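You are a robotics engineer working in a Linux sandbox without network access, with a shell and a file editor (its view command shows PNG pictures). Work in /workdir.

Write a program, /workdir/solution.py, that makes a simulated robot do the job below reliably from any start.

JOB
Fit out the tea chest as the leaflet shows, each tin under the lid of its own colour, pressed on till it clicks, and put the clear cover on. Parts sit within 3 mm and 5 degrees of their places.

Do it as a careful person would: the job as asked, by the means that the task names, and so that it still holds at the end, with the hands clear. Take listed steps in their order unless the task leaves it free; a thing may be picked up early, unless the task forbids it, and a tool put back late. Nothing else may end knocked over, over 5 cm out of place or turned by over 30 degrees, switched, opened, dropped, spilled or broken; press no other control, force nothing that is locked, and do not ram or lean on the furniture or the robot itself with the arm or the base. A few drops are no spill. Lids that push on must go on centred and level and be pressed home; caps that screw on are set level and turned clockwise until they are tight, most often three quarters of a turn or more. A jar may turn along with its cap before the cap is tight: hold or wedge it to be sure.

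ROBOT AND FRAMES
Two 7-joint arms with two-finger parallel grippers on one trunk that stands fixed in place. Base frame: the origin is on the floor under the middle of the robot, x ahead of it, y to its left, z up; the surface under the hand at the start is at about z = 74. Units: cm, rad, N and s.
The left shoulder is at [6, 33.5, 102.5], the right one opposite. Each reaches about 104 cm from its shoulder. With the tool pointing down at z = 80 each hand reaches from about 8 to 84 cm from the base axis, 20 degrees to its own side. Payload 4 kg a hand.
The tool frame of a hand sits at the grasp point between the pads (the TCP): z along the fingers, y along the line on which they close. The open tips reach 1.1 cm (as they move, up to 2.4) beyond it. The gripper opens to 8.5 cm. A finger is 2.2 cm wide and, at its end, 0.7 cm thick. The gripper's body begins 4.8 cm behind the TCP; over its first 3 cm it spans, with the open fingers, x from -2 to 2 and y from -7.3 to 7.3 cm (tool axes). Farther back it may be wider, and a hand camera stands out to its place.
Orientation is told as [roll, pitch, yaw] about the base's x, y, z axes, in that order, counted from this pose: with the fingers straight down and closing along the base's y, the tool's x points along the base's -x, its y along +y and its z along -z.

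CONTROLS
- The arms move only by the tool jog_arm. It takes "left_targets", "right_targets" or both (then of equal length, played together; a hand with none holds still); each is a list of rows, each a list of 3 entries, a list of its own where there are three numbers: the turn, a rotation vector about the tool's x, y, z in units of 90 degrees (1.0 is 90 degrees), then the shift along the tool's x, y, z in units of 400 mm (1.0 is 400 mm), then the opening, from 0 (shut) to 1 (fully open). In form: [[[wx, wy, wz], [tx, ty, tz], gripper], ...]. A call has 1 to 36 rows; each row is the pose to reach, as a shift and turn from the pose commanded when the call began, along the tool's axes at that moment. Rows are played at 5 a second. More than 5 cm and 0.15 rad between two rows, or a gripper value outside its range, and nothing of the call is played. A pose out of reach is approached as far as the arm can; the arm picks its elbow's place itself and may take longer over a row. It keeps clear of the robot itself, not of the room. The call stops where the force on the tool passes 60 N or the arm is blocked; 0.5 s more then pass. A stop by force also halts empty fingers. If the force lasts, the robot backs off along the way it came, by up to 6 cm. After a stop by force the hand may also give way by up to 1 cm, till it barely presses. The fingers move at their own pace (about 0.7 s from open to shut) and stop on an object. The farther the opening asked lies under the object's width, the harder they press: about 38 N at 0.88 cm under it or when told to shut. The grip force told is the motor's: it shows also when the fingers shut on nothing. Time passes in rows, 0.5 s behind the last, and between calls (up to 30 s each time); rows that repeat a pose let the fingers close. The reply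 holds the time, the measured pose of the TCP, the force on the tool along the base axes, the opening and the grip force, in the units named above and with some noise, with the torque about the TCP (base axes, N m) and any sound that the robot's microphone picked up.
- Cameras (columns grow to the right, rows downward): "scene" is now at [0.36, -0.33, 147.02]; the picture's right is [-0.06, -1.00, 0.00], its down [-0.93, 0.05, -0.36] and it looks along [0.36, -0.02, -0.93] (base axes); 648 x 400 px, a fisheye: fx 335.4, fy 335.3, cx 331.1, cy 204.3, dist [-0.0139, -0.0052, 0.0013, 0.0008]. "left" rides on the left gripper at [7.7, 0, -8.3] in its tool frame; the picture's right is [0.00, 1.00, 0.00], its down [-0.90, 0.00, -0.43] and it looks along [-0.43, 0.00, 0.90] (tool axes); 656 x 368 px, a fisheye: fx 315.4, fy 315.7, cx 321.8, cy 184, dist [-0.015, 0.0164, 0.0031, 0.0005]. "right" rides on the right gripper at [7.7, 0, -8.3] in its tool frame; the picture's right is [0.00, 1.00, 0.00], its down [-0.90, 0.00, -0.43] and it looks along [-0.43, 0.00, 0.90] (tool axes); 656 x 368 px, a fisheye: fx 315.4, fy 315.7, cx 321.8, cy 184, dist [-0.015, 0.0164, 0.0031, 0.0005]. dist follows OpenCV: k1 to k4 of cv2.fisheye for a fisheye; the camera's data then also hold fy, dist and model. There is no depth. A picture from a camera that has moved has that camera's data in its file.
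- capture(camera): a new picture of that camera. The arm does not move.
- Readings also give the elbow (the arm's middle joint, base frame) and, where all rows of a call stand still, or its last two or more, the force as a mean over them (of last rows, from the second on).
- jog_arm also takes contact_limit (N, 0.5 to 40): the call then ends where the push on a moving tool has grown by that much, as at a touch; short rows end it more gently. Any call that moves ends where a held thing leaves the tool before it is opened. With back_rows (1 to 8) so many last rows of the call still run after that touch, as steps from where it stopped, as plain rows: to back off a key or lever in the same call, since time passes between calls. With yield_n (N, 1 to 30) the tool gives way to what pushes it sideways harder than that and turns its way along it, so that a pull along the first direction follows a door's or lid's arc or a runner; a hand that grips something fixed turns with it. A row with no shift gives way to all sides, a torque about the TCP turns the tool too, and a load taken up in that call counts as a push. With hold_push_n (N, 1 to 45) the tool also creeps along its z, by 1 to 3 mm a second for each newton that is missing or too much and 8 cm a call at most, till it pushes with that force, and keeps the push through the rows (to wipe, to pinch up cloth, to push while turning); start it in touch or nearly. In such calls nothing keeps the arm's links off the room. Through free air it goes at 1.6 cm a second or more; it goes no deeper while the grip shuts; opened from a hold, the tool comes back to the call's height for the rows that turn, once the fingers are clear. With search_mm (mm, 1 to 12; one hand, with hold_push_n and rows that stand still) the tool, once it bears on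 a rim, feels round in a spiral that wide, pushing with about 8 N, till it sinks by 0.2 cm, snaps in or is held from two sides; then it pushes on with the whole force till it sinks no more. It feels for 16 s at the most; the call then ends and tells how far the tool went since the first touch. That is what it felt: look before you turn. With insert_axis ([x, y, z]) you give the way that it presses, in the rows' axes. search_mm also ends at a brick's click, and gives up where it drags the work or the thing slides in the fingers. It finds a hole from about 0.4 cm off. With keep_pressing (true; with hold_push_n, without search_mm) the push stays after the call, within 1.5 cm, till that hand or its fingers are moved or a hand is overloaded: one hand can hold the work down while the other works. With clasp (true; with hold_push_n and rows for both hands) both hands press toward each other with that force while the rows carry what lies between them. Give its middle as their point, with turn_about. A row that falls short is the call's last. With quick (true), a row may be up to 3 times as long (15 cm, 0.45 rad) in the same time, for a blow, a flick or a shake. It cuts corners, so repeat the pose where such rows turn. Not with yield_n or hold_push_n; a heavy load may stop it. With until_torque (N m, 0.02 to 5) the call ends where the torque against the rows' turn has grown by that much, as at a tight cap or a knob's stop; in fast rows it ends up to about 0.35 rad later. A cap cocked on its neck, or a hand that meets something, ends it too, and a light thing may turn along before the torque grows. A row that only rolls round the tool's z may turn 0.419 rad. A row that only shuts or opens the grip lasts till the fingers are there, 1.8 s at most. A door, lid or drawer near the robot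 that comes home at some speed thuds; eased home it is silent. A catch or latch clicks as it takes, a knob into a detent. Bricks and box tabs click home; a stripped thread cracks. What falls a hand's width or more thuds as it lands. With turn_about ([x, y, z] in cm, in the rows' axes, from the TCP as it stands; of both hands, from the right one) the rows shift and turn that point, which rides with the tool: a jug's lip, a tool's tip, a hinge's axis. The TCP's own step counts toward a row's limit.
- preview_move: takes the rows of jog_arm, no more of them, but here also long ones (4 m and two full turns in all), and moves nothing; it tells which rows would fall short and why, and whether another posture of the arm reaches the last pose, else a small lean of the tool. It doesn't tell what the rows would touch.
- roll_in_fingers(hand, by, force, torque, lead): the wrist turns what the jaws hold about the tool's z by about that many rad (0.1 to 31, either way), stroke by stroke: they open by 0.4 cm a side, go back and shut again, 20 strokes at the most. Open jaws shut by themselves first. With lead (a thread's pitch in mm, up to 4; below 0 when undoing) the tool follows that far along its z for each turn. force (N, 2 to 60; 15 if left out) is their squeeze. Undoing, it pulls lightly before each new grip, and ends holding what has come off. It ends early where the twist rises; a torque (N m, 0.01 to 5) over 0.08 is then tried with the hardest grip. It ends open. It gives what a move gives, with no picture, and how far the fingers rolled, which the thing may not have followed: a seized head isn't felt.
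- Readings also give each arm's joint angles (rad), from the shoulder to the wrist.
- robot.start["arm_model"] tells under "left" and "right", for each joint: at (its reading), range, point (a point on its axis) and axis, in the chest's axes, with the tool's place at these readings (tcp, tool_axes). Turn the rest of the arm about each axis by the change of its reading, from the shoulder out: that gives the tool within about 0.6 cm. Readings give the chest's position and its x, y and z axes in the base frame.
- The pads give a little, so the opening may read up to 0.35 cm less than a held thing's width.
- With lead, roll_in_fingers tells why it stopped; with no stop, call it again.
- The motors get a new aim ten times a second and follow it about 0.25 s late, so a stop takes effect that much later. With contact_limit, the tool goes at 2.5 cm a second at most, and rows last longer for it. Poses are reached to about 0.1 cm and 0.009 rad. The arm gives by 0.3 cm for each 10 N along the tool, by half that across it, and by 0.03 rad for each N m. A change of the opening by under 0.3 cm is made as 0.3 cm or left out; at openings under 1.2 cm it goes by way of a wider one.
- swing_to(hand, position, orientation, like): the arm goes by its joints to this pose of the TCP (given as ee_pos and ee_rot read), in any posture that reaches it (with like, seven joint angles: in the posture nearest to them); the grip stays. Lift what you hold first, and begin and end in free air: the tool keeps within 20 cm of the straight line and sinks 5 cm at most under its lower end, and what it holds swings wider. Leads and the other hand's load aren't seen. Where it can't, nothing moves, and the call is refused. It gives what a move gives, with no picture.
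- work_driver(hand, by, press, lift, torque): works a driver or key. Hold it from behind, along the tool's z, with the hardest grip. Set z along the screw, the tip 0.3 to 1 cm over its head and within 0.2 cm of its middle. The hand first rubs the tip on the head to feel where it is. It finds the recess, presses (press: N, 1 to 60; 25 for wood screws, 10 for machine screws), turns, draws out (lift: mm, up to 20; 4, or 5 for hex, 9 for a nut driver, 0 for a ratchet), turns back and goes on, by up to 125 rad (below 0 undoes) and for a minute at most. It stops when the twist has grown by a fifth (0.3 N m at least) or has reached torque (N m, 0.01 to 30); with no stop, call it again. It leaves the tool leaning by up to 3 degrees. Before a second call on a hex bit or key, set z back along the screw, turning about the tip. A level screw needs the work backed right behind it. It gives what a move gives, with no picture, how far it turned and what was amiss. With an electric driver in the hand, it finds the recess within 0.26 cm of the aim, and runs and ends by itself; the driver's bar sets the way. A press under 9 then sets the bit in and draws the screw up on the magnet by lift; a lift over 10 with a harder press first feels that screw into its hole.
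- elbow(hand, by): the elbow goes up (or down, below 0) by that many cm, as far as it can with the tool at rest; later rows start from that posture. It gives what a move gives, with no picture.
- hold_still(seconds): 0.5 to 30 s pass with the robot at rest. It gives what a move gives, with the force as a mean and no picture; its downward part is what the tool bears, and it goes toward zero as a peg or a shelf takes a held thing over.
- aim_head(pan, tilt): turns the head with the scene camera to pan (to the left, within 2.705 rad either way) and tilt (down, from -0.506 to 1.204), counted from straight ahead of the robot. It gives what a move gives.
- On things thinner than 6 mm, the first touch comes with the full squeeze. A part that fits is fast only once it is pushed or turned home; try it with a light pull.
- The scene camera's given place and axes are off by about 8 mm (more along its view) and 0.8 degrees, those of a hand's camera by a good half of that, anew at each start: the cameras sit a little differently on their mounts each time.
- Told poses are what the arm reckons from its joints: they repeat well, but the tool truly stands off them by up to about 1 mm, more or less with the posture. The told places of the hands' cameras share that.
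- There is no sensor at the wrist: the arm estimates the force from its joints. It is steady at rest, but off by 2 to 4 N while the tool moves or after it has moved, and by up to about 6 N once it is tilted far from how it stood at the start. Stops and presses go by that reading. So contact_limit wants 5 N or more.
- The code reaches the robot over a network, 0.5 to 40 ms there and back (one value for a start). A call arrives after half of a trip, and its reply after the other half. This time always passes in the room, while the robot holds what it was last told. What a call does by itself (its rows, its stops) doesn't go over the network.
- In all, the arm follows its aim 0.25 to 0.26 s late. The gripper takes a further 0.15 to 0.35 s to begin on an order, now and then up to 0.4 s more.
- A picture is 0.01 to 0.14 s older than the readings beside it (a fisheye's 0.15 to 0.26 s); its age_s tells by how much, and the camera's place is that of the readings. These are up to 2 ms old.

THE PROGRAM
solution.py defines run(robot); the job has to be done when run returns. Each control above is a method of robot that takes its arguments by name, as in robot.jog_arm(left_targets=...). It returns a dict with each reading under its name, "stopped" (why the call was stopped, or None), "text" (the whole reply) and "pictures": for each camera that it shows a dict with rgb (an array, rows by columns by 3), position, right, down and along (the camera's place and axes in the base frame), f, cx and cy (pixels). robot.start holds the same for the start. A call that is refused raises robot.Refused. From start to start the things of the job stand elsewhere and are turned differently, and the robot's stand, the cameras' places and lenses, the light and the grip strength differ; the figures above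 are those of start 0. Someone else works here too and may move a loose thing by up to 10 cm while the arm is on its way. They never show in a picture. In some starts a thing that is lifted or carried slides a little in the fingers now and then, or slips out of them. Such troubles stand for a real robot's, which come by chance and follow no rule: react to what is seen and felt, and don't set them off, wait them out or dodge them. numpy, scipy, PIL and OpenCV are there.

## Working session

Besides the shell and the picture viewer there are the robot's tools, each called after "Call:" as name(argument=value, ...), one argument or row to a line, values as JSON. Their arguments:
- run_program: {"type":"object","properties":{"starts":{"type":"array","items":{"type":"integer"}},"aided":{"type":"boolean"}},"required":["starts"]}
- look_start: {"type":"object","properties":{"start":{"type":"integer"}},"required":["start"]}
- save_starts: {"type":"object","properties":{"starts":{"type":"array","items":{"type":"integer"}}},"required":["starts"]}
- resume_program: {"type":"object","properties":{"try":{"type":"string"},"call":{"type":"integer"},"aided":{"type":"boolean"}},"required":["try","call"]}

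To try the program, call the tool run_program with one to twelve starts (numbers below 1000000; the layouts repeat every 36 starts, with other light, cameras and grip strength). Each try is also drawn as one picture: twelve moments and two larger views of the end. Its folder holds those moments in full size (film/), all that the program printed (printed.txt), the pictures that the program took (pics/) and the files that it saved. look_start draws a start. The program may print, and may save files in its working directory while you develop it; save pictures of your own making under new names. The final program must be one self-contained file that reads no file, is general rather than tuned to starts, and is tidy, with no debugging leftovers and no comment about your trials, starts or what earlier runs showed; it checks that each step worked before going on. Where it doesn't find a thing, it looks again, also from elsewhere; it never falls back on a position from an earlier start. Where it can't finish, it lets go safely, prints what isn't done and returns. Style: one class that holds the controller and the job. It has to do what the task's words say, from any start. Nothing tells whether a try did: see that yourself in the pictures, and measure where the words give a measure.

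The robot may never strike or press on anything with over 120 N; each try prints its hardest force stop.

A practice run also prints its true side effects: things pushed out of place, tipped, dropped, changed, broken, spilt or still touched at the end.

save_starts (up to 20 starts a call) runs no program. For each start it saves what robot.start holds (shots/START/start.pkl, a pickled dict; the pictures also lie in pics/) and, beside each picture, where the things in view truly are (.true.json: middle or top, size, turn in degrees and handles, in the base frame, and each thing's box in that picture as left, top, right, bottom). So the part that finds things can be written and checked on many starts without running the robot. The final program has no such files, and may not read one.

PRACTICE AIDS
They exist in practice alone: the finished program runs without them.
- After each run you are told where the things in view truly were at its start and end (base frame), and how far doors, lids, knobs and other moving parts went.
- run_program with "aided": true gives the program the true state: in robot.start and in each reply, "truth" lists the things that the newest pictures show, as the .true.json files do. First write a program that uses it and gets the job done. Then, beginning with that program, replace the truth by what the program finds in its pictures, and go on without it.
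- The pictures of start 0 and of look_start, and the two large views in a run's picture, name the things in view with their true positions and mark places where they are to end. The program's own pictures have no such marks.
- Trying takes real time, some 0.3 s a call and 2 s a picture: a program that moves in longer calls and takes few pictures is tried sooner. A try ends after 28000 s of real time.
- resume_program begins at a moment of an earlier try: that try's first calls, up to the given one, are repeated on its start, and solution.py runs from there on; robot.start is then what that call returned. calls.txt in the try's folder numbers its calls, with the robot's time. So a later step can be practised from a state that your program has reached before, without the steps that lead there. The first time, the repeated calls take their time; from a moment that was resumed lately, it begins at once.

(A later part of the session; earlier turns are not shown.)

View /tmp/a.png

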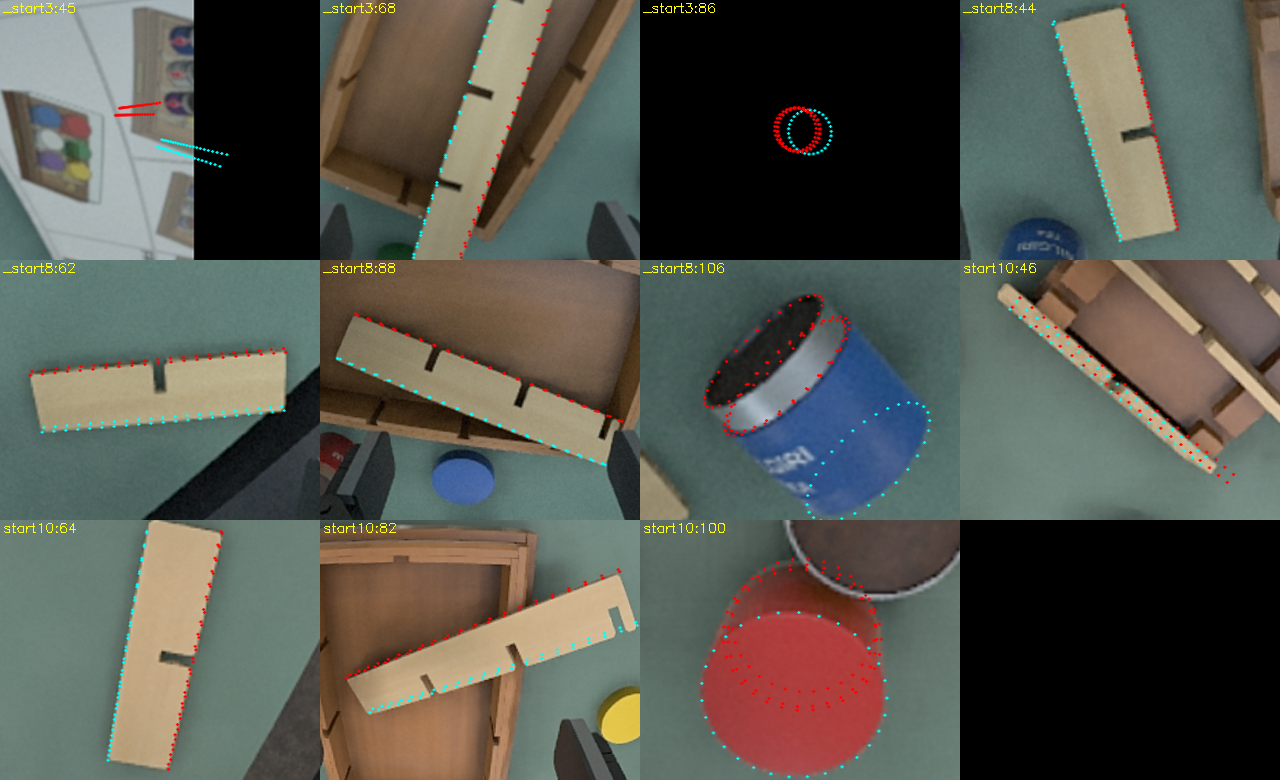

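```bash
cd /workdir && ls dev runs | head -100 && wc -l dev/job.py
```

```text
dev:
a.png
b.png
ba.py
ba_x.pkl
base.py
ed.py
grid.py
hook.py
job.py
job_v1.py
job_v2.py
mk.py
off.py
s.png
sheet.py
show.py
sum.sh
t1.py
t10.py
t11.py
t12.py
t13.py
t14.py
t15.py
t16.py
t17.py
t18.py
t19.py
t2.py
t3.py
t4.py
t5.py
t6.py
t7.py
t8.py
t9.py
vis.py
x1.py
x2.py
x3.py
x4.py

runs:
002_start1
003_start0
004_start0
005_start0
005_start1
006_start0
007_start0
008_start1
008_start10
008_start11
008_start2
008_start3
008_start4
008_start5
008_start6
008_start7
008_start8
008_start9
009_start0
010_start0
011_start1
011_start2
011_start3
011_start4
011_start6
011_start9
012_start1
013_start1
013_start2
013_start4
014_start1
014_start2
014_start4
014_start5
014_start7
014_start9
015_start10
015_start3
015_start8
016_start0
016_start11
1248 dev/job.py
```

```bash
cd /workdir && sed -n 1,420p dev/job.py
```

```text
"""Fit out the tea chest as its leaflet shows: dividers, tins, lids, scoop, cover.

Lengths are in cm, angles in rad. A pose is a 4x4 matrix. A part's frame has its origin in the
middle of its underside, z up. The chest's x points to the scoop's bay and its y to the back row.
"""
from types import SimpleNamespace

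import cv2
import numpy as np
from scipy.ndimage import gaussian_filter1d
from scipy.spatial.transform import Rotation

PI = np.pi
UP = np.array([0.0, 0.0, 1.0])
inv = np.linalg.inv
norm = np.linalg.norm

# The robot.
SIDE = {"left": 1, "right": -1}
TOOL_DOWN = np.diag([-1.0, 1.0, -1.0, 1.0])
UPPER_ARM, FOREARM, WRIST_LENGTH = 42.1, 31.4, 30.95
REACH_MIN, REACH_MAX = 25.5, 72.3
CAMERA_PLACE, CAMERA_TILT = (7.7, 0.0, -8.25), 0.445
TABLE = 74.0
CLEAR = TABLE + 8.0

# The kit, as the leaflet shows it.
FLOOR, LEDGE, RIM = 0.75, 2.72, 4.2
BASE_HALF, LIP_HALF, INSIDE_HALF = (13.65, 8.05), (12.75, 7.13), (11.84, 6.24)
SLOTS = (-5.6, 0.9, 7.4)
LONG_PLACE, SCOOP_PLACE = -1.85, 10.15
CELLS = {"red": (-8.85, 3.25), "green": (-2.35, 3.25), "yellow": (4.15, 3.25),
         "blue": (-8.85, -3.25), "white": (-2.35, -3.25), "purple": (4.15, -3.25)}
HALF_LENGTH = {"short": 6.55, "long": 10.3}
RACK_ROWS, RACK_FLOOR = (-4.5, -1.5, 1.5, 4.5), 1.8
LID_SEAT = 4.1
SCOOP_TILT = 0.29

# Solids of a thing: middle x, y, half length, half width, corner radius, bottom, top.
SOLIDS = {
    "short": [(0, 0, 6.55, 0.25, 0, 0, 3.4)],
    "long": [(0, 0, 10.3, 0.25, 0, 0, 3.4)],
    "tin": [(0, 0, 0, 0, 2.6, 0, 4.1), (0, 0, 0, 0, 2.45, 4.1, 5.2)],
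    "lid": [(0, 0, 0, 0, 2.75, 0, 1.3)],
    "scoop": [(-1.4, 0, 3.6, 0.6, 0, 0, 1.6), (3.55, 0, 0, 0, 1.45, 0, 2.2)],
    "cover": [(0, 0, 3.0, 0.7, 0, 4.5, 6.0), (0, 0, 13.45, 7.85, 0, 0, 4.5)],
    "rack": [(0, 0, 5.8, 6.2, 0, 0, 1.8), (-4.9, 0, 0.8, 5.7, 0, 1.8, 2.8),
             (4.9, 0, 0.8, 5.7, 0, 1.8, 2.8)],
    "leaflet": [(0, 8.5 + d / 2, 21, 8.5 - d / 2, 0, 0, 1.75 * (d + 1)) for d in range(15)],
    "chest": [(0, 0, *BASE_HALF, 0, 0, FLOOR)] + [
        wall for (a, b), top in ((BASE_HALF, LEDGE), (LIP_HALF, RIM)) for s in (-1, 1) for wall in (
            (s * (a + INSIDE_HALF[0]) / 2, 0, (a - INSIDE_HALF[0]) / 2, b, 0, 0, top),
            (0, s * (b + INSIDE_HALF[1]) / 2, a, (b - INSIDE_HALF[1]) / 2, 0, 0, top))],
}
ROUND = ("tin", "lid")
# Width between the pads when held, the extra opening on the way in, and how deep a part goes in.
WIDTH = {"short": 0.5, "long": 0.5, "tin": 4.9, "lid": 5.5, "scoop": 1.2, "cover": 1.4}
GAP = {"short": 1.4, "long": 1.4, "tin": 2.0, "lid": 1.6, "scoop": 1.8, "cover": 2.0}
DEPTH = {"short": 3.45, "long": 3.45, "tin": 3.45, "lid": 1.1, "scoop": 3.45, "cover": 3.5}

# Colours in log units from the table's: red less green, blue less green, darkest, brightest.
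COLOURS = [
    ("table", 0, 0, -0.7, 0.3), ("table", 0.09, 0.05, -0.1, 0.3),
    ("red", 1.3, 0.05, -1.0, 0), ("green", -0.42, -0.42, -1.0, 0),
    ("yellow", 0.4, -1.05, -0.5, 0.45), ("blue", -0.35, 0.62, -0.9, 0),
    ("purple", 0.56, 0.75, -0.8, 0.1), ("white", 0.25, 0.06, 0, 0.9),
    ("wood", 0.62, -0.32, -1.2, 0.1), ("wood", 0.78, -0.6, -1.7, -0.6),
    ("pale", 0.4, -0.22, -0.15, 0.7), ("tea", 0.43, 0.01, -0.85, -0.5),
    ("tea", 0.13, -0.31, -0.55, -0.25), ("brass", 0.2, -0.75, -1.1, -0.5),
    ("brass", 0.7, -1.35, -1.4, -0.3), ("dark", 0.13, 0.09, -2.5, -0.9),
]
# Kinds of edge, told by what falls from its inner to its outer side.
REDNESS, BRIGHTNESS, DARKNESS, HUE, ANY = range(5)


class TeaChestJob:
    """Sees, plans and moves; holds all that is known of the things on the table."""

    def __init__(self, robot):
        self.robot = robot
        self.state = dict(robot.start)
        self.opening = {hand: 8.5 for hand in SIDE}
        self.held = {hand: None for hand in SIDE}
        self.clicked = False
        mount = np.eye(4)
        mount[:3, :3] = Rotation.from_euler("zy", [PI / 2, -CAMERA_TILT]).as_matrix()
        mount[:3, 3] = CAMERA_PLACE
        self.mount = {hand: mount for hand in SIDE}
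        self.chest, self.rack, self.leaflet = (self.thing(k) for k in ("chest", "rack", "leaflet"))
        self.dividers = [self.thing("short", home=(x, 0, FLOOR, PI / 2)) for x in SLOTS]
        self.dividers.append(self.thing("long", home=(LONG_PLACE, 0, FLOOR)))
        self.tins = {c: self.thing("tin", c, (*at, FLOOR)) for c, at in CELLS.items()}
        self.lids = {c: self.thing("lid", c, (*at, FLOOR + LID_SEAT)) for c, at in CELLS.items()}
        self.scoop = self.thing("scoop", home=(SCOOP_PLACE, 0, FLOOR, PI / 2))
        self.cover = self.thing("cover", home=(0, 0, LEDGE))
        self.parts = [*self.dividers, *self.tins.values(), *self.lids.values(),
                      self.scoop, self.cover]

    def thing(self, kind, colour=None, home=()):
        name = {"short": "short divider", "long": "long divider"}.get(kind, kind)
        return SimpleNamespace(kind=kind, colour=colour, name=f"{colour} {name}" if colour else name,
                               home=self.frame(*home), pose=None, grasp=None, grip=None, tries=0,
                               done=False)

    # ---------------------------------------------------------------- geometry

    @staticmethod
    def frame(x=0.0, y=0.0, z=0.0, yaw=0.0, pitch=0.0, roll=0.0):
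        pose = np.eye(4)
        pose[:3, :3] = Rotation.from_euler("xyz", [roll, pitch, yaw]).as_matrix()
        pose[:3, 3] = x, y, z
        return pose

    @staticmethod
    def figures(pose):
        """The x, y, z, yaw, pitch and roll that frame() makes this pose of."""
        return np.r_[pose[:3, 3], Rotation.from_matrix(pose[:3, :3]).as_euler("xyz")[::-1]]

    @staticmethod
    def apply(pose, points):
        return np.asarray(points, float) @ pose[:3, :3].T + pose[:3, 3]

    def raised(self, pose, by):
        return self.frame(z=by) @ pose

    @staticmethod
    def tip(width):
        """How far the fingertips reach beyond the TCP at this opening."""
        return np.sqrt(5.71 ** 2 - (width / 2 - 0.55) ** 2) - 3.26

    def hand_solids(self, width):
        """The fingers and their links, in the tool's frame."""
        tip, half = self.tip(width), width / 2
        return [solid for s in (-1, 1) for solid in (
            (0, s * (half + 0.35), 1.25, 0.45, 0, tip - 4, tip + 0.1),
            (0, s * (half + 1.0), 0.9, 0.45, 0, tip - 4, tip - 0.9),
            (0, s * (half + 2.2), 2.1, 2.3, 0, -8, tip - 3.3))]

    def hand_points(self, width):
        """Outer points of the hand and its camera, in the tool's frame."""
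        tip, half = self.tip(width), width / 2
        fingers = [(x, s * (half + y), tip - back) for x in np.linspace(-1.1, 1.1, 5) for s in (-1, 1)
                   for back, thick in ((0, 0.7), (0.6, 0.9), (1.2, 1.3), (2.1, 1.7), (3, 2.2))
                   for y in (0, thick)]
        rows = [(0, 2, half + 3.3, tip - 4.2), (0, 2, 7.3, -4.8), (0, 2, 7.3, -7.8),
                *((0, 4.5, 4.5, z) for z in (-9, -12.5, -16, -20)),
                *((8.25, 2.25, 5, z) for z in (-6, -9, -12))]
        body = [(x + i * a, j * b, z) for x, a, b, z in rows for i in (-1, 0, 1) for j in (-1, 0, 1)
                if j or z < -4.5]
        return np.array(fingers + body)

    @staticmethod
    def skin(solids, spacing):
        """Points spread over the faces of solids: place, outward normal, area, number of the solid."""
        def steps(half):
            count = int(np.ceil(2 * half / spacing))
            return ((np.arange(count) + 0.5) * 2 / count - 1) * half, 2 * half / count

        rows = []
        for number, (x, y, a, b, radius, low, high) in enumerate(solids):
            middle, size = np.array([x, y, (low + high) / 2]), (a + radius, b + radius, (high - low) / 2)
            for axis in (2,) if radius else (0, 1, 2):
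                (us, du), (vs, dv) = steps(size[axis - 2]), steps(size[axis - 1])
                normal, first, second = np.roll(np.eye(3), -axis, 0)
                rows += [(*(middle + s * size[axis] * normal + u * first + v * second), *(s * normal),
                          du * dv, number) for s in (-1, 1) for u in us for v in vs
                         if not radius or np.hypot(u, v) < radius]
            if radius:
                (arcs, du), (zs, dv) = steps(PI * radius), steps(size[2])
                normals = [np.array([np.cos(t), np.sin(t), 0]) for t in arcs / radius]
                rows += [(*(middle + radius * n + z * UP), *n, du * dv, number) for n in normals for z in zs]
        return np.array(rows)

    def scenery(self, *without):
        """Pose and solids of all things whose place is known."""
        things = [self.chest, self.rack, self.leaflet, *self.parts]
        return [(t.pose, SOLIDS[t.kind]) for t in things
                if t.pose is not None and not any(t is w for w in without)]

    def clearance(self, points, scenery):
        """Each point's distance from the nearest solid."""
        least = np.full(points.shape[:-1], 99.0)
        for pose, solids in scenery:
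            p = self.apply(inv(pose), points)
            for x, y, a, b, radius, low, high in solids:
                d = np.abs(p[..., :2] - (x, y)) - (a, b)
                side = norm(np.maximum(d, 0), axis=-1) + np.minimum(d.max(-1), 0) - radius
                over = np.maximum(p[..., 2] - high, low - p[..., 2])
                outside = np.hypot(np.maximum(side, 0), np.maximum(over, 0))
                least = np.minimum(least, outside + np.minimum(np.maximum(side, over), 0))
        return least

    def sight(self, eye, points, scenery):
        """What share of the way from the eye to each point is free of solids."""
        free = np.ones(len(points))
        for pose, solids in scenery:
            back = inv(pose)
            origin = self.apply(back, eye)
            ray = self.apply(back, points) - origin
            ray[np.abs(ray) < 1e-9] = 1e-9
            for x, y, a, b, radius, low, high in solids:
                near = (np.array([x - a - radius, y - b - radius, low]) - origin) / ray
                far = (np.array([x + a + radius, y + b + radius, high]) - origin) / ray
                enter = np.maximum(np.minimum(near, far).max(1), 0)
                leave = np.minimum(np.maximum(near, far).min(1), 1)
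                if radius:
                    offset, flat = origin[:2] - (x, y), (ray[:, :2] ** 2).sum(1)
                    middle = -(ray[:, :2] @ offset) / flat
                    half = np.sqrt(np.maximum(middle ** 2 - (offset @ offset - radius ** 2) / flat, 0))
                    enter, leave = np.maximum(enter, middle - half), np.minimum(leave, middle + half)
                free = np.minimum(free, np.where((leave - enter) * norm(ray, axis=1) > 0.03, enter, 1))
        return free

    def hidden(self, eye, points, scenery):
        return self.sight(eye, points, scenery) < 1

    # ---------------------------------------------------------------- pictures

    def look(self, camera):
        """A new picture with what is needed to measure in it."""
        return self.view_of(camera, self.robot.capture(camera=camera)["pictures"][camera])

    def view_of(self, camera, picture):
        view = SimpleNamespace(camera=camera, lens=picture, rgb=picture["rgb"].astype(np.float32),
                               shares=None, fingers=[])
        if camera == "scene":
            view.pose = np.eye(4)
            view.pose[:3] = np.column_stack([picture[k] for k in ("right", "down", "along", "position")])
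        else:
            view.tool = self.tool(camera)
            view.pose = view.tool @ self.mount[camera]
            view.fingers = [(view.tool, self.hand_solids(self.state[camera + "_width"]))]
        return view

    @staticmethod
    def project(view, points, pose=None):
        pose = view.pose if pose is None else pose
        q = (points - pose[:3, 3]) @ pose[:3, :3]
        radius = np.hypot(q[..., 0], q[..., 1]) + 1e-9
        angle = np.arctan2(radius, q[..., 2])
        lens = view.lens
        scale = angle * np.polyval([*lens["dist"][::-1], 1], angle ** 2) / radius
        return np.stack([lens["cx"] + lens["f"] * scale * q[..., 0],
                         lens["cy"] + lens["fy"] * scale * q[..., 1]], -1)

    @staticmethod
    def inside(view, pixels, margin):
        height, width = view.rgb.shape[:2]
        offset = np.abs(pixels - (width / 2, height / 2))
        return ((offset < (width / 2 - margin, height / 2 - margin)).all(-1)
                & (norm(offset, axis=-1) < 0.5 * width))

    @staticmethod
    def sample(image, pixels):
        flat = pixels.reshape(len(pixels), -1, 2).astype(np.float32)
        values = cv2.remap(image, flat[..., 0], flat[..., 1], cv2.INTER_CUBIC,
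                           borderMode=cv2.BORDER_REPLICATE)
        return values.reshape(pixels.shape[:-1] + image.shape[2:])

    def colour_shares(self, view):
        """For each colour a picture of how well the pixels match it, balanced on the table."""
        if view.shares is None:
            log = np.log(cv2.GaussianBlur(view.rgb, (0, 0), 0.7) + 6)
            red, blue, light = log[..., 0] - log[..., 1], log[..., 2] - log[..., 1], log.mean(2)
            table = (-0.31, -0.04, np.log(95))
            for radius in (0.16, 0.1, 0.07):
                on = (np.hypot(red - table[0], 1.3 * (blue - table[1])) < radius) & (light > 3.8)
                if on.sum() > 1000:
                    table = [np.median(channel[on]) for channel in (red, blue, light)]
            red, blue, light = red - table[0], blue - table[1], light - table[2]
            likeness = {}
            for name, r, b, darkest, brightest in COLOURS:
                spread = 0.06 + 0.15 * np.hypot(r, b)
                miss = ((red - r) ** 2 + (blue - b) ** 2) / spread ** 2
                miss += ((light - np.clip(light, darkest, brightest)) / 0.15) ** 2
                likeness[name] = np.maximum(likeness.get(name, 0), np.exp(-miss / 2))
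            total = sum(likeness.values()) + 1e-3
            view.shares = {name: (v / total).astype(np.float32) for name, v in likeness.items()}
        return view.shares

    # ---------------------------------------------------------------- finding things by colour

    def marks(self, thing):
        """Groups of points on and round a thing, each with the colours to be seen there.

        The x axis of a round thing is taken to point at the camera.
        """
        def grid(xs, ys, zs):
            return np.array([(x, y, z) for x in xs for y in ys for z in zs], float)

        def ring(radius, z, span=PI, x=0.0, n=12):
            a = (np.arange(n) + 0.5) / n * 2 * span - span
            return np.column_stack([x + radius * np.cos(a), radius * np.sin(a), np.full(n, z)])

        def border(a, b, z, n=5):
            steps = np.linspace(-0.85, 0.85, n)
            return np.r_[grid(a * steps, (-b, b), [z]), grid((-a, a), b * steps, [z])]

        if thing.kind == "tin":
            return [(np.r_[ring(1.9, 5.1), ring(0.8, 5.1, n=3)], ["tea"]),
                    (np.vstack([ring(2.6, z, 1.0, n=5) for z in (0.6, 2.0, 3.4)]), [thing.colour]),
                    (ring(3.5, 0, 1.6, n=8), ["table", "wood", "pale"])]
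        if thing.kind == "lid":
            return [(np.r_[ring(2.3, 1.3), ring(1.0, 1.3, n=4)], [thing.colour]),
                    (ring(3.8, 0.6), ["table", "wood", "pale", "tea"])]
        if thing.kind == "scoop":
            return [(grid(np.linspace(-4.4, 1.2, 6), (-0.25, 0.25), [1.1]), ["wood"]),
                    (ring(0.8, 1.6, x=3.55, n=8), ["brass", "yellow"]),
                    (np.r_[grid((-4, -2, 0), (-1.9, 1.9), [0.8]), grid((-6.2, 6.4), [0], [0.9])],
                     ["table"])]
        if thing.kind == "cover":
            return [(grid(np.linspace(-2.5, 2.5, 6), (-0.3, 0.3), [5.4]), ["wood"]),
                    (border(4.3, 2.0, 5.2, 3), ["table", "white"]),
                    (grid((-4.3, 4.3), (-0.4, 0.4), [5.2]), ["table", "white"])]
        if thing.kind == "chest":
            return [(np.r_[border(12.3, 6.7, RIM, 7), border(13.0, 7.4, 1.0, 7)], ["wood"]),
                    (np.r_[border(15.2, 9.6, 0), border(14.4, 8.8, RIM)], ["table"])]
        if thing.kind == "leaflet":
            across, slope = np.linspace(-19, 19, 9), np.linspace(0.8, 3, 3)
            return [(grid(across, [0.3], [0.5]), ["white"]), (grid(across, [-0.7], [0]), ["table"]),
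                    (np.vstack([grid((-20.4, 20.4), [d], [1.73 * d]) for d in slope]), ["white"]),
                    (np.vstack([grid((-21.8, 21.8), [d], [1.73 * d]) for d in slope]), ["table"])]
        racked = [(HALF_LENGTH[d.kind], y) for d, y in zip(self.dividers, RACK_ROWS) if d.grasp is None]
        return [(np.vstack([grid(np.array([-0.93, -0.6, -0.25, 0.25, 0.6, 0.93]) * half, [y], [5.1])
                            for half, y in racked]), ["pale"]),
                (grid((-9.5, -8, 8, 9.5), [RACK_ROWS[-1]], (3.9, 4.9)), ["pale"]),
                (border(5.0, 5.4, 1.2, 3), ["wood", "pale"]),
                (np.r_[grid((-8.2, 8.2), RACK_ROWS[:2], [3.5]), grid((-4, 0, 4), [-8.3], [1.5]),
                       grid((-11.6, 11.6), [RACK_ROWS[-1]], [4.2])], ["table"])]

    def match(self, view, marks, places, height):
        """How well the colours fit with the thing at each of these x, y and yaw: 0 to 1."""
        shares = self.colour_shares(view)
        turn = np.exp(1j * places[:, 2:])
        score = np.ones(len(places))
        for points, names in marks:
            flat = places[:, :1] + 1j * places[:, 1:2] + turn * (points[:, 0] + 1j * points[:, 1])
            world = np.stack([flat.real, flat.imag, np.broadcast_to(points[:, 2] + height, flat.shape)], -1)
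            pixels = self.project(view, world)
            seen = self.inside(view, pixels, 2)
            seen &= ~self.hidden(view.pose[:3, 3], world.reshape(-1, 3), view.fingers).reshape(seen.shape)
            values = np.clip(self.sample(sum(shares[n] for n in names), pixels), 0, 1)
            score *= (values * seen).sum(1) / np.maximum(seen.sum(1), 0.6 * len(points))
        return score ** (1 / len(marks))

    def search(self, view, thing, near=None, within=13.0, height=TABLE):
        """The pose at which the thing's colours fit the picture best, and how well."""
        marks, eye = self.marks(thing), view.pose[:3, 3]
        is_round = thing.kind in ROUND
        step = 1.5 if thing.kind in ("chest", "leaflet") else 0.8
        (x0, x1), (y0, y1) = (15, 100), (-65, 65)
        if near is not None:
            (x0, x1), (y0, y1) = near[:2, None] + [-within, within]
        spots = np.stack(np.meshgrid(np.arange(x0, x1, step), np.arange(y0, y1, step)), -1).reshape(-1, 2)
        yaws = np.arange(1 if is_round else 36) * PI / 18
        if thing.kind == "leaflet":
            yaws = np.linspace(-0.3, 0.3, 7) - PI / 2

        def rate(places, groups):
            if is_round:
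                places[:, 2] = np.arctan2(eye[1] - places[:, 1], eye[0] - places[:, 0])
            return np.concatenate([self.match(view, groups, places[i:i + 20000], height)
                                   for i in range(0, len(places), 20000)])

        if thing.kind in ("rack", "scoop", "cover"):
            wooden = [(t.pose, SOLIDS[t.kind]) for t in (self.chest, self.rack, self.scoop)
                      if t.pose is not None and t is not thing]
            room = self.clearance(np.insert(spots, 2, height + 0.3, axis=1), wooden)
            spots = spots[room > {"scoop": 0, "rack": 3, "cover": 5.5}[thing.kind]]
        points, names = marks[0]
        seeds = np.column_stack([spots, np.zeros(len(spots))])
        if thing.kind not in ("chest", "leaflet"):
            middle = np.array([(x, y, points[0, 2]) for x in (-1, 0, 1) for y in (-1, 0, 1)])
            spots = spots[np.argsort(-rate(seeds, [(middle, names)]))[:2500]]
        places = np.array([(*spot, yaw) for spot in spots for yaw in yaws])
        places = places[np.argsort(-rate(places, [(points[::3], names)]))[:6000]]
        best = places[np.argsort(-rate(places, marks))[:6]]
        steps = np.array([(x, y, t) for x in (-1, 0, 1) for y in (-1, 0, 1) for t in (-1, 0, 1)])
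        for size in (0.6, 0.4, 0.3, 0.15):
            places = (best[:, None] + steps * size * (step, step, 0.15)).reshape(-1, 3)
            scores = rate(places, marks).reshape(len(best), -1)
            best = places.reshape(len(best), -1, 3)[np.arange(len(best)), scores.argmax(1)]
        x, y, yaw = best[scores.max(1).argmax()]
        return self.frame(x, y, height, yaw), scores.max()

    # ---------------------------------------------------------------- finding a part that has fallen

    @staticmethod
    def paints(thing):
        """The colours of a thing's body, and of its second solid where that differs."""
        return {"tin": ([thing.colour], ["tea"]), "lid": ([thing.colour],), "scoop": (["wood"], ["brass", "yellow"]),
                "short": (["pale"],), "long": (["pale"],), "leaflet": (["white", *CELLS],)}.get(thing.kind, (["wood"],))

    def evidence(self, view, part):
        """For each of the part's colours, how far each pixel speaks for it; and the depth of known things.

        Where a known thing has that colour, a pixel that shows it says nothing.
        """
        height, width = view.rgb.shape[:2]
        lens, eye = view.lens, view.pose[:3, 3]
        flat = (np.dstack(np.meshgrid(range(0, width, 2), range(0, height, 2))) + 0.5 - (lens["cx"], lens["cy"]))
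        flat = flat.reshape(-1, 2) / (lens["f"], lens["fy"])
        radius = norm(flat, axis=1, keepdims=True) + 1e-9
        angle = radius / np.polyval([*lens["dist"][::-1], 1], radius ** 2)
        far = self.apply(view.pose, 200 * np.c_[flat / radius * np.sin(angle), np.cos(angle)])

        def depth_of(scenery):
            depth = 200 * self.sight(eye, far, scenery).reshape(height // 2, -1).astype(np.float32)
            return cv2.resize(depth, (width, height), interpolation=cv2.INTER_NEAREST)

        known = [(t, depth_of([(t.pose, SOLIDS[t.kind][:1] if t is self.cover else SOLIDS[t.kind])]))
                 for t in (self.chest, self.rack, self.leaflet, *self.parts) if t is not part and t.pose is not None]
        depth = np.min([depth_of(view.fingers), *(d for _, d in known)], 0)
        maps = []
        for names in self.paints(part):
            alike = np.zeros((height, width), np.uint8)
            for thing, d in known:
                if set(names) & set(sum(self.paints(thing), [])):
                    alike[(d <= depth) & (d < 200)] = 1
            value = 2 * sum(self.colour_shares(view)[name] for name in names) - 1
```

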